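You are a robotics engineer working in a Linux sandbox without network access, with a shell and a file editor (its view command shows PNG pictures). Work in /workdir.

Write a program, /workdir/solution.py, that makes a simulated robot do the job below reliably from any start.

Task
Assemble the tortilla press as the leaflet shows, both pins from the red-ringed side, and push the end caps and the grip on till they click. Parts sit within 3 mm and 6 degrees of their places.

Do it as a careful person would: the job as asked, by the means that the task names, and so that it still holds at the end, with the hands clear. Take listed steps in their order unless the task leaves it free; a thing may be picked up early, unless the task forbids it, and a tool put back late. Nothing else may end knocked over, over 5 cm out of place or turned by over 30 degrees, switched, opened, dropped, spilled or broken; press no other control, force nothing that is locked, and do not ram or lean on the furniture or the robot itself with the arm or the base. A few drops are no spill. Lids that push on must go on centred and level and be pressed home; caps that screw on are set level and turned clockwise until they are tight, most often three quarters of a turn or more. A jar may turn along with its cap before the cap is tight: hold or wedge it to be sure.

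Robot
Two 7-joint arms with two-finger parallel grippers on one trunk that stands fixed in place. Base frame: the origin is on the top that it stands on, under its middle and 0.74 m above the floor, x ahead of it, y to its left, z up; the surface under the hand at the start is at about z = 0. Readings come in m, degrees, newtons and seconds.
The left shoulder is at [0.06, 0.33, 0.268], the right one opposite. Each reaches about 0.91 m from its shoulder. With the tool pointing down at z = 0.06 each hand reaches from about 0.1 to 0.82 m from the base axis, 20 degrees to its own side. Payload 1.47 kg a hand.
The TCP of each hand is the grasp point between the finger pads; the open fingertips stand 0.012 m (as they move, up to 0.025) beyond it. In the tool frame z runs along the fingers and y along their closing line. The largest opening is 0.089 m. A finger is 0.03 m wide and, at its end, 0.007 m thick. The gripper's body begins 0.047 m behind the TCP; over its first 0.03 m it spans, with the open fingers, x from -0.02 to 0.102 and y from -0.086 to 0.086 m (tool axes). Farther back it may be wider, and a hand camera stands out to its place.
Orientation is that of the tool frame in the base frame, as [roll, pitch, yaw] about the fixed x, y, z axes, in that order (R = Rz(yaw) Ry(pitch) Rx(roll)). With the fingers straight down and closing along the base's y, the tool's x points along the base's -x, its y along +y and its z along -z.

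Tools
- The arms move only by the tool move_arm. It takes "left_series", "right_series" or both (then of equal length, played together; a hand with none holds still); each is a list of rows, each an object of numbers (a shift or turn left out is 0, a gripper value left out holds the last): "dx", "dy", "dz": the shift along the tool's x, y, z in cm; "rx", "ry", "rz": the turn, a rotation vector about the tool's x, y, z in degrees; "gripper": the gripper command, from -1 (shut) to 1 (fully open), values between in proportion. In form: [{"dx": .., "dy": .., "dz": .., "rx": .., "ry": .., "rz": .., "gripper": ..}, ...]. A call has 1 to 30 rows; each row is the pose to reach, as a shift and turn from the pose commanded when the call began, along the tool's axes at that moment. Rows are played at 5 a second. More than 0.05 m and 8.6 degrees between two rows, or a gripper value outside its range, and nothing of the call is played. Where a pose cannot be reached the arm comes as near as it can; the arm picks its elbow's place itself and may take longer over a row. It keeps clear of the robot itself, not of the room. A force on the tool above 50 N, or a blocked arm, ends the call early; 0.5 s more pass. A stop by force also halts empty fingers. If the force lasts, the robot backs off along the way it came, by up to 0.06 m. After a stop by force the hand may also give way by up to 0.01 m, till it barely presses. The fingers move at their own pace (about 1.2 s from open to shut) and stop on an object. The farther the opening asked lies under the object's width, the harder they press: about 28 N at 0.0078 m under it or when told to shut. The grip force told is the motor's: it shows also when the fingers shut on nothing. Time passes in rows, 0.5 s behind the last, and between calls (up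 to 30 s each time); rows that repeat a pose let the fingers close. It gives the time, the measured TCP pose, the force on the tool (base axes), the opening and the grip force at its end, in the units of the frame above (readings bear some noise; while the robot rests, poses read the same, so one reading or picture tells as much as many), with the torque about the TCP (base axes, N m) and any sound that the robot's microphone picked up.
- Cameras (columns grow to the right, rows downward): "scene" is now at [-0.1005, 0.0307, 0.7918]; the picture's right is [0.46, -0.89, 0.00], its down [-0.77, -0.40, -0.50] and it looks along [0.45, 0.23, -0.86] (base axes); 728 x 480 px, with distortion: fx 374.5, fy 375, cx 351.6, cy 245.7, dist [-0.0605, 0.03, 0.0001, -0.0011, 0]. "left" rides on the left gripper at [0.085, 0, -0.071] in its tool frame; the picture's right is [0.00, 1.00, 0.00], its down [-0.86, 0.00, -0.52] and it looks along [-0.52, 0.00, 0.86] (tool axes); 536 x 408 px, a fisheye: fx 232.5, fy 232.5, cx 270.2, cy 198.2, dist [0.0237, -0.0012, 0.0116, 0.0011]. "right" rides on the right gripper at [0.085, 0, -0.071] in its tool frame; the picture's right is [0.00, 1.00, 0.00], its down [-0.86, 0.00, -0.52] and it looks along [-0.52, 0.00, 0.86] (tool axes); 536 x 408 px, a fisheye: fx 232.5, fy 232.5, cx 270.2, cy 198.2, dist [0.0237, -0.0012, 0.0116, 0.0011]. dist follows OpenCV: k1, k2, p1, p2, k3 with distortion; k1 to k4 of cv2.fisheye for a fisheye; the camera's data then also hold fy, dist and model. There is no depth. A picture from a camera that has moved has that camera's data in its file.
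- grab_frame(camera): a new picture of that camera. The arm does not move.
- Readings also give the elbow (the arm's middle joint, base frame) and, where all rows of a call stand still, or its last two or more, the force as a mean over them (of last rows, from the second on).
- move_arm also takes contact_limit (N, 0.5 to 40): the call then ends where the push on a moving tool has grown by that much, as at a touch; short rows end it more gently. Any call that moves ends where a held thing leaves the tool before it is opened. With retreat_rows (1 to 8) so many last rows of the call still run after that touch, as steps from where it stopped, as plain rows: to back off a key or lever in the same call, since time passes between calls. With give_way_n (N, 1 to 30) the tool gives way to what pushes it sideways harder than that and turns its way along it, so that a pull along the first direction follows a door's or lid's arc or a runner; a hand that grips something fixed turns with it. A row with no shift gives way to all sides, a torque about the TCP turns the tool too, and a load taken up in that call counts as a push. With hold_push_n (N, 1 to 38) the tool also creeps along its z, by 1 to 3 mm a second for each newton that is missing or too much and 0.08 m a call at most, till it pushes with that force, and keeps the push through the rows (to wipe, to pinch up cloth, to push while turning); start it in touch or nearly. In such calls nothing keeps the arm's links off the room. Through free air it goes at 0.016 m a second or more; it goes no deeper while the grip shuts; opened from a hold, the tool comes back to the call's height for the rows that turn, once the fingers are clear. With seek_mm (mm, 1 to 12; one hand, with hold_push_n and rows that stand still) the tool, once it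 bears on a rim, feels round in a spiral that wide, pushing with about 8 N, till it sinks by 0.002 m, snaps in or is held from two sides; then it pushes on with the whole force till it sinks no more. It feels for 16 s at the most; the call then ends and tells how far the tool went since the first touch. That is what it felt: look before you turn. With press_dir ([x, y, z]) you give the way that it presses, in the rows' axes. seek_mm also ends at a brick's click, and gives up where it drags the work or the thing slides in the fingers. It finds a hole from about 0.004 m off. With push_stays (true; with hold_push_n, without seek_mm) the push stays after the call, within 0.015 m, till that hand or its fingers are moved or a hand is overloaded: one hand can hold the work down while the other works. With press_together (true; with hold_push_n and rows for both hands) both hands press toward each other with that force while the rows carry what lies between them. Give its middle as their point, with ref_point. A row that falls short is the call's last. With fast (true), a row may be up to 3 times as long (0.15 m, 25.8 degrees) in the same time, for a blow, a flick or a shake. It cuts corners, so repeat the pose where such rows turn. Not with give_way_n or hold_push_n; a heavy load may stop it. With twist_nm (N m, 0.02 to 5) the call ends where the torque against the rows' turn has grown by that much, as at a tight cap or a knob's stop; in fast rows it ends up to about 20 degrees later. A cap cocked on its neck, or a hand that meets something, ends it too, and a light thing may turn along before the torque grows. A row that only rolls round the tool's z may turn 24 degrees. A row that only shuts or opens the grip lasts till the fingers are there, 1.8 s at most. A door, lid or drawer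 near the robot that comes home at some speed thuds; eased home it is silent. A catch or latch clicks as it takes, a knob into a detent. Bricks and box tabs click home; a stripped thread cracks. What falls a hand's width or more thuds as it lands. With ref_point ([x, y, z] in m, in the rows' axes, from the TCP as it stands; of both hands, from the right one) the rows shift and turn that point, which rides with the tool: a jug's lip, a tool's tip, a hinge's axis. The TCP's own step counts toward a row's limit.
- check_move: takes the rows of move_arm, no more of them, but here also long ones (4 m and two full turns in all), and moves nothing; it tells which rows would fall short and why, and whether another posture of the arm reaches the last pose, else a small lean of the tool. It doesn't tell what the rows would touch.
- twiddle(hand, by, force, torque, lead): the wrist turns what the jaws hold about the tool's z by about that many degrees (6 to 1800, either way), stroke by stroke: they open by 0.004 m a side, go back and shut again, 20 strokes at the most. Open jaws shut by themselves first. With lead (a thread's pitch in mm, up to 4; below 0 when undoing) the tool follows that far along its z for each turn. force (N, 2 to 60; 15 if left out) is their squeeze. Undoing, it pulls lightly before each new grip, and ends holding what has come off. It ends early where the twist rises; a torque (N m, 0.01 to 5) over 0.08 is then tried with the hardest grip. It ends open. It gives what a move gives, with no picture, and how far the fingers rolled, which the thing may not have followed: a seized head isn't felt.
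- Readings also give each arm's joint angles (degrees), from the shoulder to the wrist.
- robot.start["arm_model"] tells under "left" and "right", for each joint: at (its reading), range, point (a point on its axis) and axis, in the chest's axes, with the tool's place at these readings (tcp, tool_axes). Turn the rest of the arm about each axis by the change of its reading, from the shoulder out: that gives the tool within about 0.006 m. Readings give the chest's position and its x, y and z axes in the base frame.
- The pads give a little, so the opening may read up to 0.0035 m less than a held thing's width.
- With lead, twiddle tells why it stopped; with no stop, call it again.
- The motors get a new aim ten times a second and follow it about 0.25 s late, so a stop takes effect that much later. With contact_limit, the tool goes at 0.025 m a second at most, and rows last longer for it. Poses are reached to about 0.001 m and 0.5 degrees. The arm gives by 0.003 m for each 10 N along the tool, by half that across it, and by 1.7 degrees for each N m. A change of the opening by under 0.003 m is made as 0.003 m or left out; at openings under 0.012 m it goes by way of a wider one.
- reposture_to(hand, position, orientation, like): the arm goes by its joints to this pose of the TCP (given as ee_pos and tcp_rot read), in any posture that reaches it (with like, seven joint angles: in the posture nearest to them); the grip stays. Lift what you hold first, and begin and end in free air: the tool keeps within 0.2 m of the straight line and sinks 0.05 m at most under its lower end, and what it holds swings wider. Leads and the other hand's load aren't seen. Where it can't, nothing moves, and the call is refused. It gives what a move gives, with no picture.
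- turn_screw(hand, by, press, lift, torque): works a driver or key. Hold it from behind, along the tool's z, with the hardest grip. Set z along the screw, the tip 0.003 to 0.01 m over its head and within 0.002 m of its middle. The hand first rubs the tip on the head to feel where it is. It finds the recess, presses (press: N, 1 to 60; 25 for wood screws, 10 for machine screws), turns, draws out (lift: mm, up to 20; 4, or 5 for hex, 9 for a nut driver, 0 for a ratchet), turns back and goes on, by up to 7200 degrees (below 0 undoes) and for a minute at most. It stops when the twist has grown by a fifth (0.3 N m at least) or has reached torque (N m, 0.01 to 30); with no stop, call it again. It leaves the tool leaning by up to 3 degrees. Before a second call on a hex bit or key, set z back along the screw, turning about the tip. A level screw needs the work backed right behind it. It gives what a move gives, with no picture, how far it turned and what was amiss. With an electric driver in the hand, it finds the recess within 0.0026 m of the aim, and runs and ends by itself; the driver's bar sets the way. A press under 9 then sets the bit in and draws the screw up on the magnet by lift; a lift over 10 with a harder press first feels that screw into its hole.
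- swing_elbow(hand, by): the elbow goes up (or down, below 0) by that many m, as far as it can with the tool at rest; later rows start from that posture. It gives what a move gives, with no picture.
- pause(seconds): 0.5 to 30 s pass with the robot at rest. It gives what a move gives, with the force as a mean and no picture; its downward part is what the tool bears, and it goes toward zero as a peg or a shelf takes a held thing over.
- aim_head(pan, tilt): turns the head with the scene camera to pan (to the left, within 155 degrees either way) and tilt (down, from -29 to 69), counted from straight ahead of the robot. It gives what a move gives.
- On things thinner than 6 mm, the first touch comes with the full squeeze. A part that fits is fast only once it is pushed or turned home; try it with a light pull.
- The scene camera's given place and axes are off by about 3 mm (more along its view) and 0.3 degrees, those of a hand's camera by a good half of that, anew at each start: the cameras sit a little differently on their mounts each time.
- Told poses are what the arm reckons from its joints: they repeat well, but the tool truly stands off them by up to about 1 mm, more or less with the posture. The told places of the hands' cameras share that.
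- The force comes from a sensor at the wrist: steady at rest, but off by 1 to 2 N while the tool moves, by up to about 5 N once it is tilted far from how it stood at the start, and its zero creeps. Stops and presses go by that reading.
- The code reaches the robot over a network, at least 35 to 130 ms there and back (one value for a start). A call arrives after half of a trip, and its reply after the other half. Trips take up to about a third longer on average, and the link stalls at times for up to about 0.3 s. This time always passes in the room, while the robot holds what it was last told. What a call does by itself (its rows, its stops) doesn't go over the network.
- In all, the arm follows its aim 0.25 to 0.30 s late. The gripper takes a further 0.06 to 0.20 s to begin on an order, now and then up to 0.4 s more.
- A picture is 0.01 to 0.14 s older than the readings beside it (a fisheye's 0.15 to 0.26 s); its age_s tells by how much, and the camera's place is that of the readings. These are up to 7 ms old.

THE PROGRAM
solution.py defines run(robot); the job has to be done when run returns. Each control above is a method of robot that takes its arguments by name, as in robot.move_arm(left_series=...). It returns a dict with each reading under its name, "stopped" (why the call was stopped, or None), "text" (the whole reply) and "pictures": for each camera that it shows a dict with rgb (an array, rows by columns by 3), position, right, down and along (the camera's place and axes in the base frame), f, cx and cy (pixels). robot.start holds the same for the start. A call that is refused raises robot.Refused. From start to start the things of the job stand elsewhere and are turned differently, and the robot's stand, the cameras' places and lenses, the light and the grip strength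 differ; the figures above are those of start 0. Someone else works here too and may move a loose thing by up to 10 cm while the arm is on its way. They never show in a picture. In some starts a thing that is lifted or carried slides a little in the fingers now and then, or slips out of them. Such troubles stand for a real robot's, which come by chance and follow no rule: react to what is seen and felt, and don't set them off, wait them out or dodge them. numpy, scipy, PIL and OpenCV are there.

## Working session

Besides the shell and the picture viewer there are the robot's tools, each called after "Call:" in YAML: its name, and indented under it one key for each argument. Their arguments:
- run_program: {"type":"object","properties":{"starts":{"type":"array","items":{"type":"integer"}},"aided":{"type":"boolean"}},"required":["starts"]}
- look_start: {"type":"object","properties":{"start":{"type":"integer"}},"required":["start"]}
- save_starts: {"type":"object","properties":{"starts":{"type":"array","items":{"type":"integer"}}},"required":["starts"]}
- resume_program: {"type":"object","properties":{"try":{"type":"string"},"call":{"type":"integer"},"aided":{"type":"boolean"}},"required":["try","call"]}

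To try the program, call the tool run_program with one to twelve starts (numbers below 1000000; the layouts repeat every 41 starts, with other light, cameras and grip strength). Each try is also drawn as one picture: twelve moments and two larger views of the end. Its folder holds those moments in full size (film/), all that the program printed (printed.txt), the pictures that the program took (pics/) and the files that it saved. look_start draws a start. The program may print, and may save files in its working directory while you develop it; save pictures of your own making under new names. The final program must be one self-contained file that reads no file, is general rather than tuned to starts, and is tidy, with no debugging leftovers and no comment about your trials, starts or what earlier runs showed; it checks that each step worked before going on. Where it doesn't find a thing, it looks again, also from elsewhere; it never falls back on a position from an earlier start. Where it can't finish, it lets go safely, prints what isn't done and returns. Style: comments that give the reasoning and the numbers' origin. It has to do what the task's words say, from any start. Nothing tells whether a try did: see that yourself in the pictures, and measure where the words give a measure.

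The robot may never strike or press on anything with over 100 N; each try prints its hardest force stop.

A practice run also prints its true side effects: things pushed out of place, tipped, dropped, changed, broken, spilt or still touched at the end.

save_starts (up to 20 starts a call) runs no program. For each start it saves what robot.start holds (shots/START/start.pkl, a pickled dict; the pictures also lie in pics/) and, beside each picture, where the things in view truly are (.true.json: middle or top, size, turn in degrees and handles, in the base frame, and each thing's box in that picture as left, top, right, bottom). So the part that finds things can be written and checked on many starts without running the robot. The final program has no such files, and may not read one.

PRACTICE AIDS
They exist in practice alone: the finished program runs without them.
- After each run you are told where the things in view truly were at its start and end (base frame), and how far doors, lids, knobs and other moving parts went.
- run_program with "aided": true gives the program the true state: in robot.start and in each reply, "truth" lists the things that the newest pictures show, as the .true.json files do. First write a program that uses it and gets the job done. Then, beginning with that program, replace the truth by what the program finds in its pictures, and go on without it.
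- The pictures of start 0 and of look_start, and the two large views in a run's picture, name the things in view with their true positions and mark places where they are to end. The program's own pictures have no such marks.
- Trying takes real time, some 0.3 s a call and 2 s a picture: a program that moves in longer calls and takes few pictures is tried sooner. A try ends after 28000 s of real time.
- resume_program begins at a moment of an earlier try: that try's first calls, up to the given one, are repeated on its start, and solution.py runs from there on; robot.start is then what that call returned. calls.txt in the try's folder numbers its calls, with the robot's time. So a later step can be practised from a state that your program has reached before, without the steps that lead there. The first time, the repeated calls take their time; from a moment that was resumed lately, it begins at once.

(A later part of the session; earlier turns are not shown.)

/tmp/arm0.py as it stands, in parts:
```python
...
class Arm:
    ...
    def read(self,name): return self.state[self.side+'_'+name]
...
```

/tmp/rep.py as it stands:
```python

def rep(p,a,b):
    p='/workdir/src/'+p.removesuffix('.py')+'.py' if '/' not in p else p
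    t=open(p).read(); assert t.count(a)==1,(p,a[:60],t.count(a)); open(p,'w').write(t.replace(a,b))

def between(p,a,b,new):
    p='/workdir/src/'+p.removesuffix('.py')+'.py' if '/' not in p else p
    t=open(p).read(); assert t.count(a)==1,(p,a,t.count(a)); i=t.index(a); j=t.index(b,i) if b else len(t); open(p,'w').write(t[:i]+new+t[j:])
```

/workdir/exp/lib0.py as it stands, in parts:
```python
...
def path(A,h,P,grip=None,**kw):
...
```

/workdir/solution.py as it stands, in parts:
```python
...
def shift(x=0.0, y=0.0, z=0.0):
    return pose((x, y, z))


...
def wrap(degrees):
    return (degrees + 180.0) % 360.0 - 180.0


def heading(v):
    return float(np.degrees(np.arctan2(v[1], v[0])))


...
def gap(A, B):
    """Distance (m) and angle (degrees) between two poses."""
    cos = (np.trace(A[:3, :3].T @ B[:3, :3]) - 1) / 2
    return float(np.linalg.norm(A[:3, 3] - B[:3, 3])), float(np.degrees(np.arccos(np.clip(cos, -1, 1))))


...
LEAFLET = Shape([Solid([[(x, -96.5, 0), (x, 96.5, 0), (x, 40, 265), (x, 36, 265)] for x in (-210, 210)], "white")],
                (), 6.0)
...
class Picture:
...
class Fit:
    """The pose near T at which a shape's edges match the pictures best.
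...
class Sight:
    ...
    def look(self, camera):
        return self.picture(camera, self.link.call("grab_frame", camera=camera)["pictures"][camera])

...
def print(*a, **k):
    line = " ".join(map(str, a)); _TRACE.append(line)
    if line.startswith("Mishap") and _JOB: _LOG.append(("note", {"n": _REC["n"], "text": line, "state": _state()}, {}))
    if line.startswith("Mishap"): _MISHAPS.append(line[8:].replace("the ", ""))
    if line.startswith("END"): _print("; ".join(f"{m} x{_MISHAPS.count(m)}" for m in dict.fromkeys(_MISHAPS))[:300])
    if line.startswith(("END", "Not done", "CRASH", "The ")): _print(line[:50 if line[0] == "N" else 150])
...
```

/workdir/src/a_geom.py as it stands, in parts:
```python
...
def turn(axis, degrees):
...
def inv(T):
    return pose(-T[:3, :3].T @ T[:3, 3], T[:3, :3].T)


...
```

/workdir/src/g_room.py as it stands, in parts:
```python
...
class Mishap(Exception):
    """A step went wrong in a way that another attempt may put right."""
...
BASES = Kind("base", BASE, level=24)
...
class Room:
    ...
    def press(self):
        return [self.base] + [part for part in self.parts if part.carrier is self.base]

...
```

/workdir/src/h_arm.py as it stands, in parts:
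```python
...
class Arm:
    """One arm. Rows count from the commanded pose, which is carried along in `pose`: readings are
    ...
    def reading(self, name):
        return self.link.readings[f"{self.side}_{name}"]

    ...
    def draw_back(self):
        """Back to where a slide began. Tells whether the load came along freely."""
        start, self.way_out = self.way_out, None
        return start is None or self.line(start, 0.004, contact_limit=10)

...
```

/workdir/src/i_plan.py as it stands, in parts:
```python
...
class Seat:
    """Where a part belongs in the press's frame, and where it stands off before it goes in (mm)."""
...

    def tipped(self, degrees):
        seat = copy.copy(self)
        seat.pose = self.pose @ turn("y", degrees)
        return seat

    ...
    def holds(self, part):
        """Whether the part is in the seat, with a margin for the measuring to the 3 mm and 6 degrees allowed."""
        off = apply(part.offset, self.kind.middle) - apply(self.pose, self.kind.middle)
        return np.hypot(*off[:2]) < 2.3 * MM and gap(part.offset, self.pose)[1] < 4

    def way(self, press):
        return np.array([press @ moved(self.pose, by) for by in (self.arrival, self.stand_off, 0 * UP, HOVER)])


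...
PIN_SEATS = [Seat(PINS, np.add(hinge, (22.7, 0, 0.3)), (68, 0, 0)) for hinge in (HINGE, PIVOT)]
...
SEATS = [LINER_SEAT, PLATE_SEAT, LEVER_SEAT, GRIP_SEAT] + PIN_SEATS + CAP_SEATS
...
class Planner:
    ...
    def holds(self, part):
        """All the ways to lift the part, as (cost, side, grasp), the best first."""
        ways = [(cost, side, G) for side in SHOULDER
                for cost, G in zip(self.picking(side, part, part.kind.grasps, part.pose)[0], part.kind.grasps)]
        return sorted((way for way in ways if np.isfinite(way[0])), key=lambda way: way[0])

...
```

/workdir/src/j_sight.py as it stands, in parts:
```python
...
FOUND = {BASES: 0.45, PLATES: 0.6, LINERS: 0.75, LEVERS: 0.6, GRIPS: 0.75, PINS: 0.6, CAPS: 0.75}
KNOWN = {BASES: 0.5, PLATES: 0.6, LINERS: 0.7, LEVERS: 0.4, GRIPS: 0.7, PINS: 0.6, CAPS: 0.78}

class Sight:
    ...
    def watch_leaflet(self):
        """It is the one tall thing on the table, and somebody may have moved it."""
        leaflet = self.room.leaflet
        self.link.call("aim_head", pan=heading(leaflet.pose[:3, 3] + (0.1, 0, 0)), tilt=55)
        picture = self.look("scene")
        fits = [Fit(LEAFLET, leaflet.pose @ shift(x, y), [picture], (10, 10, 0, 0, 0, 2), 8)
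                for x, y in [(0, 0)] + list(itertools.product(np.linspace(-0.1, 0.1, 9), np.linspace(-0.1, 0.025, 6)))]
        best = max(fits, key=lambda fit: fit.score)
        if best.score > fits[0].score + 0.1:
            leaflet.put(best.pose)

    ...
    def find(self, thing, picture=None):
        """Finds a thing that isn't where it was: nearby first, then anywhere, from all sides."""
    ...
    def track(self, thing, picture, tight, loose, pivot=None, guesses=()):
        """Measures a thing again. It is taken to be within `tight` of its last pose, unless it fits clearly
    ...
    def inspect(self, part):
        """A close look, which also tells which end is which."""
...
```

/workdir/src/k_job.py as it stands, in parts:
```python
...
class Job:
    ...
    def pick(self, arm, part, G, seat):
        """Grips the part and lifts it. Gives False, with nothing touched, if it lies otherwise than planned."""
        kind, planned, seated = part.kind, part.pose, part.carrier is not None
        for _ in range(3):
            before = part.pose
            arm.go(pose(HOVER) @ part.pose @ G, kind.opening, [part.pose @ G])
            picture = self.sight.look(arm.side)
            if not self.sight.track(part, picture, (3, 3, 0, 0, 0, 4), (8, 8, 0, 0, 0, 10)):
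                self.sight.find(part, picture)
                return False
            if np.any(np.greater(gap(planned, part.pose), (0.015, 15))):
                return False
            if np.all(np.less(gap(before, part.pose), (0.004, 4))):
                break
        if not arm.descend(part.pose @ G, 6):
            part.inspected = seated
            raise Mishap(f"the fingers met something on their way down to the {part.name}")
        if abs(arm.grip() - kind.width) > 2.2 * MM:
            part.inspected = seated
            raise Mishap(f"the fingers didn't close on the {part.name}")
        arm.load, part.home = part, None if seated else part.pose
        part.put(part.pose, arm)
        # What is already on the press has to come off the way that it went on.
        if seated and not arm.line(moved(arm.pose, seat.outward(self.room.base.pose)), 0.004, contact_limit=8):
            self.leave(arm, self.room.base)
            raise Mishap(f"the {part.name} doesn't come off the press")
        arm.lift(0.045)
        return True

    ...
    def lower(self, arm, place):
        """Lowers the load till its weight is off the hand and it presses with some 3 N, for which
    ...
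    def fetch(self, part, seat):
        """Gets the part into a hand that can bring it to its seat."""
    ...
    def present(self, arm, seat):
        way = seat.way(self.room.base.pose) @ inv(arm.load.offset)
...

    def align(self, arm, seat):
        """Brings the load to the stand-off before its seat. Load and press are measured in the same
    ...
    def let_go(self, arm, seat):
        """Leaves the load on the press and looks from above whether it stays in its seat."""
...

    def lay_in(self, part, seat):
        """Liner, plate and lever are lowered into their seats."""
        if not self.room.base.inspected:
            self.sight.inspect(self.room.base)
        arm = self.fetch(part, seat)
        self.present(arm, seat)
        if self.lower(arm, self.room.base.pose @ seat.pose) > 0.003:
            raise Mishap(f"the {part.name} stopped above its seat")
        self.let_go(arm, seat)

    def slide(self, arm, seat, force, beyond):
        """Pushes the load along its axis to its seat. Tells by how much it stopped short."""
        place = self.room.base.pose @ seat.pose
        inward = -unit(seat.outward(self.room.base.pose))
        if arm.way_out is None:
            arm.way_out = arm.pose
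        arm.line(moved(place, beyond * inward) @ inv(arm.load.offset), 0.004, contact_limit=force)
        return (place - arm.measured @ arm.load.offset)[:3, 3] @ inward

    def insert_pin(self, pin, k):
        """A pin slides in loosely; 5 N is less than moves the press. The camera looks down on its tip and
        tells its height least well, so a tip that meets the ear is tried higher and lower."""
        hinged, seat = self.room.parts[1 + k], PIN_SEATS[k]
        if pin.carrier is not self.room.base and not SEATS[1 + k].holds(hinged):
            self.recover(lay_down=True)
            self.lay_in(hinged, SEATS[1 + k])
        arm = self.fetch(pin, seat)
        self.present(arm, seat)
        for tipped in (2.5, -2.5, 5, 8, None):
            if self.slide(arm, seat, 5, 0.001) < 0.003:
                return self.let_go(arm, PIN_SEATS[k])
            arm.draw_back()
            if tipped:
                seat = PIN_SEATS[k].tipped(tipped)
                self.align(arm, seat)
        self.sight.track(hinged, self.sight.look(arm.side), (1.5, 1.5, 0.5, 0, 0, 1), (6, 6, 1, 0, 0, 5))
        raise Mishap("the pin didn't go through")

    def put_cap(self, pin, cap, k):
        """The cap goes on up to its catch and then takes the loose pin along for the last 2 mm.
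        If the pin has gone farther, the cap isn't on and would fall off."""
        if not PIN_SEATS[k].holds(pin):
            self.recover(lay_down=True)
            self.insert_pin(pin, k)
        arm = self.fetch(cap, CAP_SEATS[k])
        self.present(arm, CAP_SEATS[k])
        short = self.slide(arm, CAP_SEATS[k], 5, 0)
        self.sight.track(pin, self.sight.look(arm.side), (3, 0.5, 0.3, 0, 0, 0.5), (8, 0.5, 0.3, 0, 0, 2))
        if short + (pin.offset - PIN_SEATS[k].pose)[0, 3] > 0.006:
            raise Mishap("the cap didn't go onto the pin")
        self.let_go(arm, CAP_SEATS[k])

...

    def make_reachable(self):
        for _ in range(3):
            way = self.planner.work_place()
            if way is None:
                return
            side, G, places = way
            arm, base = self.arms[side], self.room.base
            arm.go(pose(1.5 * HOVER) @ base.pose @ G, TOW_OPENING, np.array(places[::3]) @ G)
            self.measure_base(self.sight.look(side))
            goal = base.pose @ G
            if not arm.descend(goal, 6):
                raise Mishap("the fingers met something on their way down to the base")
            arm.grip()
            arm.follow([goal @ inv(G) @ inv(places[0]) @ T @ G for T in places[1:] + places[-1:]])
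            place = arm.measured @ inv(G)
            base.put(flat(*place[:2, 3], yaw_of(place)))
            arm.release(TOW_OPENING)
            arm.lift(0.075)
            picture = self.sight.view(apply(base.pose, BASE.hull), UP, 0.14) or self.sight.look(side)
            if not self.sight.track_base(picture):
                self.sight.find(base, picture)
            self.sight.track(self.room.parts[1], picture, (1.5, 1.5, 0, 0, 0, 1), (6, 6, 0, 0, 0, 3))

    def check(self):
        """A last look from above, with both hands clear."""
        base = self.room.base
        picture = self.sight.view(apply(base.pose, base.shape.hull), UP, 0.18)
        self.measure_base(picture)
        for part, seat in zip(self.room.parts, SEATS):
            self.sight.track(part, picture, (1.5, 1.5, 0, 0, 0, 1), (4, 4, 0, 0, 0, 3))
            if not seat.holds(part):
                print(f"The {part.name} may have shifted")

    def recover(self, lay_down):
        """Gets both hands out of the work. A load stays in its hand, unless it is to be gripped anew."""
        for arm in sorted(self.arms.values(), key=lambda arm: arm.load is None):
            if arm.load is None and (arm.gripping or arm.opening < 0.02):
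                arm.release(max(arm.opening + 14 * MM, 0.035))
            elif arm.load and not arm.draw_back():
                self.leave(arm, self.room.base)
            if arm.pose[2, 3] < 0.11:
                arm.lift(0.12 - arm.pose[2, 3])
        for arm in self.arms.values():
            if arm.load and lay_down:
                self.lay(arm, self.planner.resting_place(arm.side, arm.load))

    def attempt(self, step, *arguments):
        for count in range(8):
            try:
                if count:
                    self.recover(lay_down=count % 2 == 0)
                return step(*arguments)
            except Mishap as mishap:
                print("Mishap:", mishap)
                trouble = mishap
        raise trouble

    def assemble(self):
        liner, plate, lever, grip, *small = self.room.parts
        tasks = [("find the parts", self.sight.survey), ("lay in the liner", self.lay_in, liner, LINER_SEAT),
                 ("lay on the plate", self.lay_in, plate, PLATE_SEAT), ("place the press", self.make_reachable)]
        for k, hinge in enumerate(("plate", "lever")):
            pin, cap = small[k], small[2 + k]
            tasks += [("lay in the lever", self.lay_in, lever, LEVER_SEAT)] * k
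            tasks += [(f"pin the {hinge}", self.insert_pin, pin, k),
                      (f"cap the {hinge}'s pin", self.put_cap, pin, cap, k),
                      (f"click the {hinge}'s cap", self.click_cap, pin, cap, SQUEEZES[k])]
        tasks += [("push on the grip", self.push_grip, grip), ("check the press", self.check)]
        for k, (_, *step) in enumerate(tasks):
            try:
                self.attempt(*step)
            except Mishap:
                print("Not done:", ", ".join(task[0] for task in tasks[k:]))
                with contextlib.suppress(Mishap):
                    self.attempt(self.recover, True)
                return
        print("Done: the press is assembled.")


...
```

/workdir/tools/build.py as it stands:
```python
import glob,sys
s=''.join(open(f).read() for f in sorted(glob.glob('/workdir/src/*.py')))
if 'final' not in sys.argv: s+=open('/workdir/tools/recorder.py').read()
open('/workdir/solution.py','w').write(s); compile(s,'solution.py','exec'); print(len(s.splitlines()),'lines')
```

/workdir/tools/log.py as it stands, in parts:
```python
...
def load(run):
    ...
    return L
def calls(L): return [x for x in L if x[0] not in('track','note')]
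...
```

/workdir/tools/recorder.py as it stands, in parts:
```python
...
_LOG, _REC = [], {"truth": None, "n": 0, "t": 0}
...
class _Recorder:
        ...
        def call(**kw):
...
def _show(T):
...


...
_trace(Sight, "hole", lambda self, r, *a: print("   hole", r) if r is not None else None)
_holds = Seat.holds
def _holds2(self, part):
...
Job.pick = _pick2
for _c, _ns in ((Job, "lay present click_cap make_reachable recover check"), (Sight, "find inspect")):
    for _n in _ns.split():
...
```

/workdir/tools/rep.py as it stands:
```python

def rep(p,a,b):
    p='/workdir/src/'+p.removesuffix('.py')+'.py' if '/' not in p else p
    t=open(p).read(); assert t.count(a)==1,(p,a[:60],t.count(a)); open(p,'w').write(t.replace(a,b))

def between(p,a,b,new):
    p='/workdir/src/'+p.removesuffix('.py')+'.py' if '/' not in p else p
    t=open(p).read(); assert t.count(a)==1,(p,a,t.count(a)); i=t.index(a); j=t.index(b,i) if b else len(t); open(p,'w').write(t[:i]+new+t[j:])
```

```bash
cd /workdir && cat > /tmp/e1.py <<'EOF'
exec(open('/workdir/tools/rep.py').read())
rep('k_job','''            if not self.sight.track(part, picture, (3, 3, 0, 0, 0, 4), (8, 8, 0, 0, 0, 10)):
                self.sight.find(part, picture)''','''            if self.sight.track(part, picture, (3, 3, 0, 0, 0, 4), (8, 8, 0, 0, 0, 10)) is False:
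                self.sight.find(part, picture)''')
between('k_job','    def lay_in(self, part, seat):','    def slide(','''    def lay_in(self, part, seat):
        """Liner, plate and lever are lowered into their seats. If a lug or an eye lands on an ear,
        it is tried 2 mm (1 degree about the dish's middle) to either side."""
        base, aim = self.room.base, seat
        if not base.inspected:
            self.sight.inspect(base)
        arm = self.fetch(part, seat)
        self.present(arm, seat)
        for turned in (1, -1, None):
            arm.way_out = arm.pose
            if self.lower(arm, base.pose @ aim.pose) < 0.003:
                return self.let_go(arm, seat)
            arm.draw_back()
            if turned:
                aim = seat.at(turn("z", turned) @ seat.pose)
                self.align(arm, aim)
        raise Mishap(f"the {part.name} stopped above its seat")

''')
between('k_job','    def insert_pin(self, pin, k):','    def put_cap(','''    def insert_pin(self, pin, k):
        """A pin slides in loosely; 5 N is less than moves the press. The camera looks down on its tip and
        tells its height least well, so a tip that meets the ear is tried higher and lower."""
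        hinged, seat = self.room.parts[1 + k], PIN_SEATS[k]
        if pin.carrier is not self.room.base and not SEATS[1 + k].holds(hinged):
            self.recover(lay_down=True)
            self.lay_in(hinged, SEATS[1 + k])
        arm, aim, blocked = self.fetch(pin, seat), seat, 0
        self.present(arm, seat)
        for tipped in (2.5, -2.5, 5, 8, None):
            short = self.slide(arm, aim, 5, 0.001)
            if short < 0.003:
                return self.let_go(arm, seat)
            arm.draw_back()
            # 35 to 55 mm short, the tip is through the ear, and it is the hinged part that is in its way.
            blocked += 0.035 < short < 0.055
            if blocked == 2:
                self.recover(lay_down=True)
                self.lay_in(hinged, SEATS[1 + k])
                break
            if tipped:
                aim = seat.at(seat.pose @ turn("y", tipped))
                self.align(arm, aim)
        raise Mishap("the pin didn't go through")

''')
rep('i_plan','''    def tipped(self, degrees):
        seat = copy.copy(self)
        seat.pose = self.pose @ turn("y", degrees)
        return seat''','''    def at(self, T):
        """The same seat, aimed for a little otherwise."""
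        seat = copy.copy(self)
        seat.pose = T
        return seat''')
between('k_job','    def check(self):','    def recover(','')
rep('k_job','''        tasks += [("push on the grip", self.push_grip, grip), ("check the press", self.check)]''','''        tasks += [("push on the grip", self.push_grip, grip)]''')
rep('k_job','''    def make_reachable(self):
        for _ in range(3):
''','''    def make_reachable(self):
        """Draws the press to where the arms get at both its hinges and at the lever's end."""
        for part in self.room.parts:
            if not part.inspected:
                self.sight.inspect(part)
        for _ in range(3):
''')
rep('j_sight','KNOWN = {BASES: 0.5,','KNOWN = {BASES: 0.45,')
EOF
python3 /tmp/e1.py; sed -i 's/make_reachable recover check/make_reachable recover/' tools/recorder.py; python3 tools/build.py; cat src/f_body.py | sed -n 1,115p; cat tools/joints.py; cat tools/refit.py
```

```text
2014 lines


# ----------------------------------------------------------------------------
# The robot's own body (lengths from its arm_model; girths from its pictures, rounded up)
# ----------------------------------------------------------------------------

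SHOULDER = {"left": np.array([0.06, 0.33, 0.268]), "right": np.array([0.06, -0.33, 0.268])}
OTHER = {"left": "right", "right": "left"}
OPEN = 0.0889               # the widest opening
UPPER_ARM, FOREARM = 0.2977, 0.3512
FOREARM_KINK = np.radians(12.75)    # between the forearm's tube and the line from elbow to wrist
COLUMN = Shape([lathe("z", (0, 0, 0), [(0, 66), (20, 66)], "white", 12),
                lathe("z", (0, 0, 0), [(20, 50), (190, 50)], "white", 12),
                lathe("z", (0, 0, 0), [(190, 60), (230, 72), (330, 72)], "white", 12)], (), 50)
POLE = Shape([lathe("z", (0, 0, 0), [(0, 56), (40, 56)], "black", 12),
              box((-130, 65), (-25, 25), (0, 100), "black"),
              Solid([ring("z", (x, 0, 0), z, 30, 12) for x, z in ((0, 40), (-150, 700))], "black")], (), 50)

# A hand's camera in its tool frame, and the outline of the wide open fingers as it sees them (mm).
CAMERA = pose((0.085, 0, -0.0703), turn("y", -31.164)[:3, :3] @ turn("z", 90)[:3, :3])
FINGER_EDGES = Shape([], [edge for s in (1, -1) for ends in (
    [(-15, 44.75, -20), (-15, 44.8, 9)], [(-12, 44.7, 11.5), (11, 44.7, 11.5)], [(15, 47, 11.23), (15, 50.2, 11.23)],
    [(15, 52.2, 3), (15, 52.2, 10)], [(15, 53.3, -19), (15, 52.6, -3)])
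    for edge in mark(np.multiply(ends, (1, s, 1)) - CAMERA[:3, 3] / MM, (1, 0, -1))], 1.0)


def fingertip(opening):
    """How far the fingertips stand beyond the TCP: they swing on links of 55 mm."""
    return np.sqrt(0.055 ** 2 - (opening / 2 - 0.009) ** 2) - 0.030


def upright(p, yaw, lean=0.0):
    """A tool pose with the fingers down and the camera towards yaw; leaning lowers the camera."""
    return pose(p) @ turn("z", yaw) @ turn("y", lean) @ turn("x", 180)


def hand_balls(opening):
    """Balls (x, y, z, radius) that fill the hand, in the tool frame. The fingers' come first."""
    h, t = opening / 2 / MM, fingertip(opening) / MM
    half = [(x, h + 4, t - back, 4.5) for x in (-11, 0, 11) for back in (4, 13, 24)]
    half += [(x, h + 9, t - 23, 8) for x in (-6, 6)]
    half += [(x, h + 11, t - 44, 15) for x in (-7, 7)]
    half += [(0, 0.75 * h + 22, 0.75 * t - 55, 22), (0, h / 2 + 35, t / 2 - 66, 27), (0, 15, -84, 42), (0, 12, -115, 45)]
    balls = [(x, s * y, z, r) for x, y, z, r in half for s in (1, -1)]
    balls += [(82, 0, -72, 28), (62, 0, -105, 28), (45, 0, -135, 28), (0, 0, -155, 50), (0, 0, -200, 50),
              (0, 0, -247, 52)]
    return np.array(balls) * MM


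def hand_outline(opening):
    """Convex pieces (points in the tool frame) of what a hand's camera sees of its own hand."""
    h, t = opening / 2 / MM, fingertip(opening) / MM
    pad = [(x, h + y, t - back) for x in (-15, 15) for y in (0, 8) for back in (0, 36)]
    back = [(x, h + y, t - back) for x in (-12, 12) for y in (4, 15) for back in (17, 40)]
    knuckle = [(x, h + y, t - back) for x in (-16, 16) for y, back in ((4, 36), (8, 31), (20, 33), (4, 50))]
    link = knuckle + [(x, y, -62) for x in (-16, 16) for y in (h / 2 + 4, 44 + h / 2)]
    pieces = [np.array(piece) * (1, s, 1) for piece in (pad, back, link) for s in (1, -1)]
    pieces += [np.array([(x, y, z) for x, z in ((20, -47), (60, -90)) for y in (k, k + 20)])
               for k in range(-60, 60, 20)]
    return [piece * MM for piece in pieces]


FINGER_BALLS, HAND_BALLS = 26, len(hand_balls(OPEN))
ARM_BALLS = HAND_BALLS + 10


class Posture:
    """An arm at one or more tool poses. Unless its place is given, the elbow stands as high as it can."""

    def __init__(self, side, poses, opening=OPEN, elbow=None):
        self.poses = np.reshape(poses, (-1, 4, 4))
        self.shoulder, self.opening = SHOULDER[side], opening
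        x, z, tcp = self.poses[:, :3, 0], self.poses[:, :3, 2], self.poses[:, :3, 3]
        # The wrist's middle lies 247 mm behind the TCP and 76 mm aside, towards the elbow.
        top = tcp - 0.247 * z
        out = unit(across((top - self.shoulder) * (1, 1, 0), z))
        for _ in range(3):
            self.wrist = top - 0.076 * out
            line = unit(self.wrist - self.shoulder)
            span = dot(self.wrist - self.shoulder, line)
            cos = np.clip((UPPER_ARM ** 2 + span ** 2 - FOREARM ** 2) / (2 * UPPER_ARM * span), -1, 1)
            self.elbow = self.shoulder + UPPER_ARM * (cos * line + np.sqrt(1 - cos ** 2) * unit(across(UP, line)))
            if elbow is not None:
                self.elbow = np.tile(elbow, (len(z), 1))
            self.tube = unit(self.wrist - self.elbow)
            outer = unit(across(self.elbow - self.shoulder, self.tube))
            self.tube = np.cos(FOREARM_KINK) * self.tube - np.sin(FOREARM_KINK) * outer
            bent = across(self.tube, z)
            out = unit(bent) * np.where(dot(bent, out) < 0, -1, 1)
        self.span = span[:, 0]
        self.bend = np.degrees(np.arctan2(dot(self.tube, out), dot(self.tube, z)))[:, 0]
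        self.roll = np.degrees(np.arctan2(dot(np.cross(x, out), z), dot(x, out)))[:, 0]

    def slack(self):
        """How far (m) each pose is inside the reach. The arm stretches to 0.649 m and folds to 0.132 m
        from shoulder to wrist, and a wrist that is nearly straight would spin round."""
        return np.minimum(np.minimum(0.640 - self.span, self.span - 0.150), (self.bend - 10) * 0.004)

    def balls(self):
        """Middles (poses x balls x 3) and radii, from the fingers to the upper arm."""
        hand = hand_balls(self.opening)
        middles = hand[:, :3] @ self.poses[:, :3, :3].transpose(0, 2, 1) + self.poses[:, None, :3, 3]
        links = [self.wrist - back * self.tube for back in (0, 0.07, 0.14, 0.21, 0.28)]
        links += [self.shoulder + share * (self.elbow - self.shoulder) for share in (1, 0.75, 0.5, 0.25, 0)]
        radii = [0.06, 0.06, 0.055, 0.055, 0.065, 0.09, 0.07, 0.07, 0.085, 0.10]
        return np.concatenate([middles, np.stack(links, 1)], 1), np.r_[hand[:, 3], radii]


def apart(balls, others):
    """The narrowest gap between two arms, for each pose of the one and each of the other."""
    (middles, radii), (other_middles, other_radii) = balls, others
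    middles, radii = middles[:, FINGER_BALLS - 4:], radii[FINGER_BALLS - 4:]
    other_middles, other_radii = other_middles[:, FINGER_BALLS - 4:], other_radii[FINGER_BALLS - 4:]
    away = np.linalg.norm(middles[:, None, :, None] - other_middles[None, :, None, :], axis=-1)
    return (away - radii[:, None] - other_radii).min((2, 3))
import sys; sys.path.insert(0,'/workdir/tools')
from log import *
for d in sorted(sum([glob.glob(f'/workdir/runs/{int(r):03d}_*') for r in sys.argv[1:]],[])):
    run=d.split('/')[-1].replace('_start',':'); L=pickle.load(open(d+'/log.pkl','rb')); C=calls(L); out=[]
    for s in('left','right'):
        J=np.array([c[2][s+'_joint angles'] for c in C if s+'_joint angles' in c[2]]); E=np.array([c[2][s+'_elbow'][2] for c in C if s+'_elbow' in c[2]])
        out.append(f"{s[0]} J1 {J[:,0].min():.0f}..{J[:,0].max():.0f} flipped {np.mean(np.abs(J[:,2])>100):.2f} elbow {E.min():.2f}")
    bad=[(i,str(v)[str(v).find(':')+1:][:22]) for i,c in enumerate(C) for k,v in c[2].items() if 'reach' in k and v]
    lf=[(i,t['centre']) for i,c in enumerate(C) for t in ((c[2].get('truth') or {}).get('things',[]) if isinstance(c[2].get('truth'),dict) else c[2].get('truth') or []) if t['name']=='leaflet']
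    mv=[(a[0],b[0],np.round(np.subtract(b[1],a[1])[:2],3).tolist()) for a,b in zip(lf,lf[1:]) if np.abs(np.subtract(a[1],b[1])).max()>0.002]
    print(run,' | '.join(out),'swings',sum(c[0]=='swing_elbow' for c in C),bad[:3],mv[:3] or '')
"""Logged tracks with their pictures, for fitting again."""
import sys; sys.path.insert(0,'/workdir/tools')
from held import *
SH['leaflet']=LEAFLET; SH['pin rest']=RESTS.shape
def entries(runs,name,held=None):
    for d in sorted(sum([glob.glob(f'/workdir/runs/{int(r):03d}_*') for r in runs],[])):
        run=d.split('/')[-1].replace('_start',':'); L=load(run); C=calls(L)
        for x in L:
            t=x[1]
            if x[0]=='track' and t['name']==name and held in(None,t['held']):
                pic=Picture(list(C[t['n']][2]['pictures'].values())[-1],t['frame'])
                pic.blind=np.unpackbits(t['blind'])[:pic.height*pic.width].reshape(pic.height,-1)>0
                c=np.array(CEN[name])*MM; tr=truth_of(C[t['n']][2],name,apply(t['after'],c))
                t['run']=run; t['truth']=tr; t['reply']=C[t['n']][2]; t['same']=[y[1] for y in L if y[0]=='track' and y[1]['n']==t['n']]
                t['err']=lambda T,tr=tr,c=c:(np.array(tr['centre'])-apply(T,c))@T[:3,:3]*1000
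                if tr: yield t,pic,[(SH[n],T) for n,T in t['screens']]
```

```bash
cd /workdir && cat src/d_camera.py; sed -n '/def find_leaflet/,$p' src/e_search.py
```

```text
# ----------------------------------------------------------------------------
# Pictures, and fitting a shape's edges to them
# ----------------------------------------------------------------------------

class Picture:
    def __init__(self, data, frame=None):
        self.rgb = np.ascontiguousarray(data["rgb"])
        self.height, self.width = self.rgb.shape[:2]
        self.fisheye = data["model"] == "fisheye"
        self.focal = np.array([data["f"], data["fy"]], float)
        self.centre = np.array([data["cx"], data["cy"]], float)
        self.dist = np.array(data["dist"], float)
        axes = Rotation.from_matrix(np.array([data[k] for k in ("right", "down", "along")], float).T).as_matrix()
        self.frame = pose(data["position"], axes) if frame is None else frame
        self.blind = np.zeros((self.height, self.width), bool)
        # Brightness and two colour differences. The latter count double: grey metal and
        # wood are often equally bright, and shadows have no colour edge.
        mix = np.array([[0.33, 0.34, 0.33], [1.0, 0.0, -1.0], [0.6, -1.2, 0.6]], np.float32)
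        self.tones = cv2.GaussianBlur(self.rgb.astype(np.float32) @ mix.T, (0, 0), 0.6)
        if self.fisheye:
            rows, columns = np.ogrid[:self.height, :self.width]
            self.blind |= np.hypot(columns - self.centre[0], rows - self.centre[1]) > 260

    def colours(self):
        """Per pixel, from 0 to 1: not wood, red, black. The wood itself serves as the white card:
        its yellowness lies about 0.5 above that of all the parts, whatever the light."""
        r, g, b = cv2.split(cv2.GaussianBlur(self.rgb.astype(np.float32), (0, 0), 0.7) + 4)
        yellow, red, light = np.log((r + g) / (2 * b)), np.log(r / g), (r + g + b) / 3
        wood = (yellow > 0.36) & (red < 0.5) & (light > 35) & ~self.blind
        if not wood.any():
            wood = ~self.blind
        red = np.clip((red - np.median(red[wood]) - 0.2) / 0.3, 0, 1)
        grey = np.clip((np.median(yellow[wood]) - 0.15 - yellow) / 0.2, 0, 1)
        dark = np.clip((0.62 - light / np.median(light[wood])) / 0.2, 0, 1)
        return cv2.merge([np.maximum(grey, red), red, dark * np.minimum(2 * grey, 1) * (1 - red)])

    def outline(self, points):
        """The outline (pixels) of the convex body that the points span. The lens bends its straight edges."""
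        points = apply(inv(self.frame), points)
        front, back = points[points[:, 2] > MM][:, None], points[points[:, 2] <= MM]
        if not len(front):
            return None
        cuts = front + (back - front) * (front[..., 2:] - MM) / (front[..., 2:] - back[:, 2:])
        points = np.vstack([front[:, 0], cuts.reshape(-1, 3)])
        hull = cv2.convexHull((points[:, :2] / points[:, 2:]).astype(np.float32), returnPoints=False)
        corners = unit(points[hull.ravel()])
        rays = np.linspace(corners, np.roll(corners, -1, 0), 12, axis=1).reshape(-1, 3)
        return np.round(self.project(apply(self.frame, rays))).astype(np.int32)

    def covered(self, bodies, margin=2):
        """The blind pixels, and those that convex bodies (each given by points) cover."""
        mask = np.zeros((self.height, self.width), np.uint8)
        for outline in map(self.outline, bodies):
            if outline is not None:
                cv2.fillPoly(mask, [outline], 1)
        return self.blind | (cv2.dilate(mask, np.ones((2 * margin + 1,) * 2, np.uint8)) > 0)

    def cover(self, bodies):
        self.blind = self.covered(bodies)

    def cover_balls(self, middles, radii):
        eye, rims = self.frame[:3, 3], []
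        angles = np.linspace(0, 2 * np.pi, 16, endpoint=False)[:, None]
        for middle, radius in zip(middles, radii):
            ray = unit(middle - eye)
            spread = np.arcsin(min(radius / np.linalg.norm(middle - eye), 0.8))
            if np.arccos(ray @ self.frame[:3, 2]) - spread < 1.15:
                u = unit(np.cross(ray, self.frame[:3, 0] + 0.37 * self.frame[:3, 1]))
                rims.append(eye + ray + np.tan(spread) * (np.cos(angles) * u + np.sin(angles) * np.cross(ray, u)))
        self.cover(rims)

    def project(self, points):
        x, y, z = np.moveaxis((points - self.frame[:3, 3]) @ self.frame[:3, :3], -1, 0)
        k = self.dist
        if self.fisheye:
            r = np.maximum(np.hypot(x, y), 1e-12)
            t = np.minimum(np.arctan2(r, z), 1.6)
            t2 = t * t
            s = t * (1 + t2 * (k[0] + t2 * (k[1] + t2 * (k[2] + t2 * k[3])))) / r
            return np.stack([x * s, y * s], -1) * self.focal + self.centre
        z = np.maximum(z, 0.3 * np.hypot(x, y) + 1e-9)
        x, y = x / z, y / z
        r2 = x * x + y * y
        s = 1 + r2 * (k[0] + r2 * (k[1] + r2 * k[4]))
        return np.stack([x * s + 2 * k[2] * x * y + k[3] * (r2 + 2 * x * x),
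                         y * s + k[2] * (r2 + 2 * y * y) + 2 * k[3] * x * y], -1) * self.focal + self.centre

    def density(self, points, normal):
        """About how many pixels the picture has for a square millimetre of a face at each point."""
        rays = self.frame[:3, 3] - points
        return (self.focal[0] * MM) ** 2 * np.maximum(rays @ normal, 0) / np.linalg.norm(rays, axis=-1) ** 3

    def shows(self, pixels, blind=None, border=3):
        blind = self.blind if blind is None else blind
        u, v = np.round(np.moveaxis(pixels, -1, 0)).astype(int)
        inside = (u >= border) & (v >= border) & (u < self.width - border) & (v < self.height - border)
        return inside & ~blind[np.clip(v, 0, self.height - 1), np.clip(u, 0, self.width - 1)]

    @staticmethod
    def sample(image, pixels):
        grid = pixels.reshape(len(pixels), -1, 2).astype(np.float32)
        values = cv2.remap(image, grid, None, cv2.INTER_LINEAR, borderMode=cv2.BORDER_REPLICATE)
        return values.reshape(pixels.shape[:-1] + image.shape[2:])


class Edges:
    """The edges of a shape at pose T @ offset that show in a picture, with the picture's edges near each."""

    def __init__(self, picture, shape, T, reach, screens=(), offset=np.eye(4)):
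        self.picture = picture
        eye, T = picture.frame[:3, 3], T @ offset
        index, outline = shape.edges_from(apply(inv(T), eye))
        points = apply(T, shape.points[index])
        pixels = picture.project(points)
        along = picture.project(points + 1e-4 * shape.tangents[index] @ T[:3, :3].T) - pixels
        keep = picture.shows(pixels)
        for other, place in screens:
            keep &= ~other.hides(apply(inv(place), eye), apply(inv(place), points), skin=-0.6 * MM)
        self.index, self.pixels, along = index[keep], pixels[keep], along[keep]
        self.points = apply(offset, shape.points[self.index])
        # A sample counts by the picture length it stands for, up to 3 pixels.
        span = np.linalg.norm(along, axis=1) / 1e-4 * shape.length[self.index]
        self.weight = np.minimum(span / 3, 1) * np.where(outline[keep], 1.0, 0.6) * shape.trust[self.index]
        along = unit(along)
        self.normals = np.stack([-along[:, 1], along[:, 0]], 1)
        self.offsets = self.strength = np.zeros((len(self.index), 1))
        if len(self.index):
            self.search(along, reach)

    def search(self, along, reach):
        steps = np.arange(-2 * reach - 2, 2 * reach + 3) * 0.5
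        grid = (self.pixels[:, None, None] + steps[None, :, None, None] * self.normals[:, None, None]
                + np.array([-1.0, 0.0, 1.0])[None, None, :, None] * along[:, None, None])
        profile = self.picture.sample(self.picture.tones, grid).mean(2)
        slope = np.linalg.norm(profile[:, 2:] - profile[:, :-2], axis=2)
        slope /= 20 + 0.8 * profile[:, 1:-1, 0].mean(1, keepdims=True)
        a, b, c = slope[:, :-2], slope[:, 1:-1], slope[:, 2:]
        peaks = np.where((b > a) & (b >= c), b, 0)
        places = steps[2:-2] + 0.25 * (c - a) / np.maximum(2 * b - a - c, 1e-9) * (peaks > 0)
        best = np.argsort(-peaks, axis=1)[:, :4]
        self.offsets = np.take_along_axis(places, best, 1)
        # Grain and the seams of the wood stay under 2 % a pixel; 12 % is a clear edge.
        self.strength = np.clip((np.take_along_axis(peaks, best, 1) - 0.02) / 0.10, 0, 1.5)

    def miss(self, T):
        return np.sum((self.picture.project(apply(T, self.points)) - self.pixels) * self.normals, 1)

    def pull(self, T, blur):
        """Per sample: how far (pixels) the nearby edges pull, how surely, and how well one matches."""
        away = self.offsets - self.miss(T)[:, None]
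        match = self.strength * np.exp(-0.5 * (away / blur) ** 2)
        total = match.sum(1)
        return np.sum(match * away, 1) / np.maximum(total, 1e-9), self.weight * total / (total + 0.15), total


class Fit:
    """The pose near T at which a shape's edges match the pictures best.

    spread tells how far the pose may be off along and about the axes of the pivot (mm, degrees; 0 holds it),
    reach how far to look for edges (pixels). Screens (shape, pose) hide edges; riders (shape, offset) move
    along and count too. score is the share of the expected edges that were found, count their amount."""

    def __init__(self, shape, T, pictures, spread, reach=8, screens=(), pivot=None, riders=()):
        pivot = level(T) if pivot is None else pivot
        spread = np.array(spread, float) * ([MM] * 3 + [np.pi / 180] * 3)
        basis, held, bodies = np.diag(spread)[:, spread > 0], inv(pivot) @ T, [(shape, np.eye(4)), *riders]

        def place(x):
            return pivot @ pose(basis[:3] @ x, from_rotvec(basis[3:] @ x)) @ held

        def edges_near(T, reach):
            return [Edges(picture, own, T, reach, [*screens, *((s, T @ o) for s, o in bodies if o is not offset)], offset)
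                    for picture in pictures for own, offset in bodies]

        x = np.zeros(basis.shape[1])
        for blur in [b for b in (8, 5, 3, 2) if b <= reach / 2] + [1.2, 0.7]:
            seen = edges_near(T, int(max(3, 2.2 * blur)))
            for _ in range(4):
                normal, push, nudged = np.eye(len(x)), -x, [place(x + d) for d in 1e-3 * np.eye(len(x))]
                for edges in seen:
                    away, weight, _ = edges.pull(T, blur)
                    here = edges.miss(T)
                    slope = np.stack([edges.miss(other) - here for other in nudged], 1) / 1e-3
                    # Neighbouring samples err alike, so each counts as if it were 2 pixels off.
                    weighted = slope.T * weight / max(blur, 2.0) ** 2
                    normal, push = normal + weighted @ slope, push + weighted @ away
                x = x + np.linalg.solve(normal, push)
                T = place(x)
        self.pose, seen = T, edges_near(T, 3)
        self.count = sum(e.weight.sum() for e in seen)
        self.score = sum(e.weight @ np.minimum(e.pull(T, 0.9)[2], 1) for e in seen) / max(self.count, 1e-9)
def find_leaflet(pictures, table):
    """Its lower edge is the only long straight border of the wood inside the table."""
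    plan = Plan(pictures, table.frame, table.half, 5 * MM)
    strip, fits = Shape([box((-210, 210), (-25, 25), (0, 1), "white")], (), 500), []
    for score, x, y, yaws in plan.matches(strip, 0 * UP, NOT_WOOD, table.inside(plan.points) > 0.09, 4, 3):
        for yaw in (yaws[0], yaws[0] + 180):
            T = flat(x, y, yaw) @ shift(0, 0.072, 0)
            if T[:2, 1] @ (x, y) > 0:
                fits.append(Fit(LEAFLET, T, pictures, (20, 20, 0, 0, 0, 5), 16))
                fits[-1].score *= score
    return max(fits, key=lambda fit: fit.score)
```

```bash
cd /workdir && cat tools/log.py | head -30; cat > /tmp/t_leaf.py <<'EOF'
import sys,time; sys.path.insert(0,'/workdir/tools')
from log import *
from solution import *
for d in sorted(glob.glob('/workdir/runs/018_*')):
    run=d.split('/')[-1].replace('_start',':'); L=load(run); C=calls(L)
    tr=[x[1] for x in L if x[0]=='track'][0]; T=dict(tr['screens'])['leaflet']
    pics=[Picture(c[2]['pictures']['scene']) for c in C[:8] if c[0]=='grab_frame' and c[1]['camera']=='scene']
    want=heading(T[:3,3]+(0.1,0,0))
    p=min(pics,key=lambda p:abs(wrap(heading(p.frame[:3,2])-want)))
    out=[]
    for dx,dy in((0,0),(0.08,0),(-0.07,0),(0.03,0.03),(0.0,0.06)):
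        P=T@shift(dx,dy); t=time.process_time()
        fits=[Fit(LEAFLET,P@shift(x,y),[p],(10,10,0,0,0,2),8) for x,y in [(0,0)]+list(itertools.product(np.linspace(-0.1,0.1,9),np.linspace(-0.1,0.025,6)))]
        best=max(fits,key=lambda f:f.score)
        out.append("%.2f/%.2f e%.0f"%(fits[0].score,best.score,1000*gap(best.pose,T)[0]))
    print(run,'want %.0f has %.0f'%(want,heading(p.frame[:3,2])),' | '.join(out),'%.1fs'%(time.process_time()-t))
EOF
export OMP_NUM_THREADS=1 OPENBLAS_NUM_THREADS=1; cd /workdir && PYTHONPATH=/workdir python3 /tmp/t_leaf.py
```

```text
import pickle,sys,glob,cv2,numpy as np
def load(run):
    a,_,b=str(run).partition(':')
    d=glob.glob(f'/workdir/runs/{int(a):03d}_'+(f'start{b}' if b else '*'))[0]
    L=pickle.load(open(d+'/log.pkl','rb'))
    for _,_,r in L:
        for p in (r.get('pictures') or {}).values():
            if isinstance(p['rgb'],bytes): p['rgb']=cv2.imdecode(np.frombuffer(p['rgb'],np.uint8),1)
    return L
def calls(L): return [x for x in L if x[0] not in('track','note')]
if __name__=='__main__':
    C=calls(load(sys.argv[1]))
    for i in range(int(sys.argv[2]),min(len(C),int(sys.argv[3])+1)):
        n,kw,r=C[i]
        side='left' if 'left_series' in kw or kw.get('hand')=='left' else 'right'
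        if n=='move_arm':
            rows=kw[side+'_series']; l=rows[-1]
            print(i,side[0],len(rows),[round(v,2) for v in l.values()],{k:v for k,v in kw.items() if 'series' not in k},'->',r.get(side+'_ee_pos'),r.get(side+'_tcp_rot'),'w',r.get(side+'_opening'),r.get(side+'_grasp_force'),'F',r.get(side+'_wrist_force'),r.get('time_s'),(r.get('stopped') or '')[:60],r.get('heard') or '', r.get(side+'_joint angles') if len(sys.argv)>4 else '')
        else: print(i,n,kw)Traceback (most recent call last):
  File "/tmp/t_leaf.py", line 2, in <module>
    from log import *
  File "/workdir/tools/log.py", line 1, in <module>
    import pickle,sys,glob,cv2,numpy as np
ModuleNotFoundError: No module named 'cv2'
```

```bash
export OMP_NUM_THREADS=1 OPENBLAS_NUM_THREADS=1; cd /workdir && echo "PP=$PYTHONPATH"; sed -i "s#sys.path.insert(0,'/workdir/tools')#sys.path[:0]=['/workdir/tools','/workdir']#" /tmp/t_leaf.py; python3 /tmp/t_leaf.py
```

```text
(no output)
```

```bash
cd /workdir && ls runs | tail -30; df -h /workdir | tail -1; head -5 /tmp/t_leaf.py
```

```text
005_start16
006_start22
007_start22
008_start22
009_start22
010_start22
011_start22
012_start22
013_start22
014_start22
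015_start22
016_start0
016_start10
016_start22
017_start0
017_start1
017_start2
017_start3
017_start4
017_start5
017_start6
017_start7
018_start1
018_start2
018_start3
018_start4
018_start6
018_start7
018_start8
018_start9
/dev/vda        252G  2.6G   79G   4% /
import sys,time; sys.path[:0]=['/workdir/tools','/workdir']
from log import *
from solution import *
for d in sorted(glob.glob('/workdir/runs/018_*')):
    run=d.split('/')[-1].replace('_start',':'); L=load(run); C=calls(L)
```

```bash
export OMP_NUM_THREADS=1 OPENBLAS_NUM_THREADS=1; cd /workdir && sed -i 's/^from solution import \*/from solution import *\nfrom builtins import print/' /tmp/t_leaf.py && python3 /tmp/t_leaf.py
```

```text
018:1 want 8 has 0 0.62/0.62 e1 | 0.39/0.62 e1 | 0.37/0.62 e1 | 0.44/0.62 e1 | 0.31/0.62 e1 0.9s
018:2 want -11 has 0 0.71/0.71 e2 | 0.40/0.71 e2 | 0.39/0.71 e2 | 0.55/0.71 e2 | 0.46/0.71 e2 0.8s
018:3 want -10 has -0 0.63/0.63 e2 | 0.36/0.64 e2 | 0.39/0.64 e2 | 0.40/0.64 e2 | 0.52/0.63 e2 0.8s
018:4 want 16 has -0 0.71/0.73 e11 | 0.45/0.73 e11 | 0.49/0.73 e11 | 0.50/0.73 e11 | 0.36/0.73 e11 1.3s
018:6 want -19 has -0 0.63/0.63 e4 | 0.34/0.63 e4 | 0.35/0.63 e4 | 0.56/0.63 e5 | 0.41/0.64 e4 0.8s
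018:7 want 20 has 0 0.72/0.72 e7 | 0.53/0.72 e7 | 0.46/0.72 e7 | 0.42/0.74 e8 | 0.65/0.74 e8 0.9s
018:8 want -10 has 0 0.62/0.62 e13 | 0.40/0.63 e13 | 0.38/0.63 e13 | 0.44/0.63 e14 | 0.47/0.62 e9 0.8s
018:9 want -20 has -0 0.61/0.65 e10 | 0.46/0.65 e10 | 0.40/0.65 e10 | 0.61/0.65 e10 | 0.52/0.65 e9 0.8s
```

```bash
cd /workdir && cat > /tmp/e2.py <<'EOF'
exec(open('/workdir/tools/rep.py').read())
rep('j_sight','''        leaflet = self.room.leaflet
        self.link.call("aim_head"''','''        leaflet = self.room.leaflet
        if leaflet.offset is None:
            return
        self.link.call("aim_head"''')
rep('j_sight','if best.score > fits[0].score + 0.1:','if best.score > max(fits[0].score + 0.04, 0.5):')
rep('k_job','''            try:
                if count:
''','''            try:
                self.sight.watch_leaflet()
                if count:
''')
EOF
python3 /tmp/e2.py; cat >> /tmp/ins.txt <<'EOF'
EOF
python3 - <<'EOF'
p='/workdir/tools/recorder.py'; t=open(p).read()
t=t.replace('_holds = Seat.holds','''_watch = Sight.watch_leaflet
def _watch2(self):
    l = self.room.leaflet; T = l.offset; _watch(self)
    if T is not None and gap(T, l.pose)[0] > 0.015: print("   leaflet moved", _show(inv(T) @ l.pose))
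Sight.watch_leaflet = _watch2
_unwind = Arm.unwind
def _unwind2(self):
    j = self.reading("joint angles"); _unwind(self)
    if abs(j[2]) > 100 and not self.gripping: print(f"   #{_REC['n']} unwind", self.side, j, self.reading("joint angles"))
Arm.unwind = _unwind2
_holds = Seat.holds''')
open(p,'w').write(t)
EOF
python3 tools/build.py; cat tools/t3.py | head -50
```

```text
2027 lines
import sys; sys.path.insert(0,'/workdir/tools')
from offline import *
def lean(G): return int(round(np.degrees(np.arccos(-G[2,2]))))
def do(room,pl,part,seat):
    w=pl.direct(part,seat); h=pl.holds(part); txt=''
    if not w or w[0][0]>2.5:
        r=pl.lay_aside(part,seat,h[:6]) if h else None
        if r and (not w or r[0]+1<w[0][0]):
            txt=f'T{r[1][0]}{lean(r[2])}>'; part.put(r[3]); w=pl.direct(part,seat)
    txt=f'{part.name}:'+txt+(f'{w[0][1][0]}{lean(w[0][2])}({w[0][0]:.1f})' if w else 'FAIL'+('seat' if h else 'pick'))
    part.put(room.base.pose@seat.pose,room.base); return txt
for s in map(int,sys.argv[1:]):
    t=time.time()
    try: room=true_room(s,np.random.default_rng(s))
    except IndexError: print(s,'missing truth'); continue
    if any(p.offset is None for p in room.parts): print(s,'missing truth'); continue
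    pl=Planner(room); li,pa,le,gr,p1,p2,c1,c2=room.parts
    out=[do(room,pl,li,LINER_SEAT),do(room,pl,pa,PLATE_SEAT)]
    B=room.base.pose; way=pl.work_place()
    if way:
        room.base.put(way[2][-1]); out.append(f'TOW{way[0][0]} {np.round((room.base.pose-B)[:2,3]*100)} {wrap(yaw_of(room.base.pose)-yaw_of(B)):.0f}')
    for part,seat in((p1,PIN_SEATS[0]),(c1,CAP_SEATS[0]),(le,LEVER_SEAT),(p2,PIN_SEATS[1]),(c2,CAP_SEATS[1]),(gr,GRIP_SEAT)): out.append(do(room,pl,part,seat))
    out.append('sq %.1f %.1f'%tuple(min(pl.working(side,q,OPEN).min() for side in SHOULDER) for q in SQUEEZES))
    print(s,B[:2,3].round(2),' '.join(out),f'{time.time()-t:.0f}s',flush=True)
```

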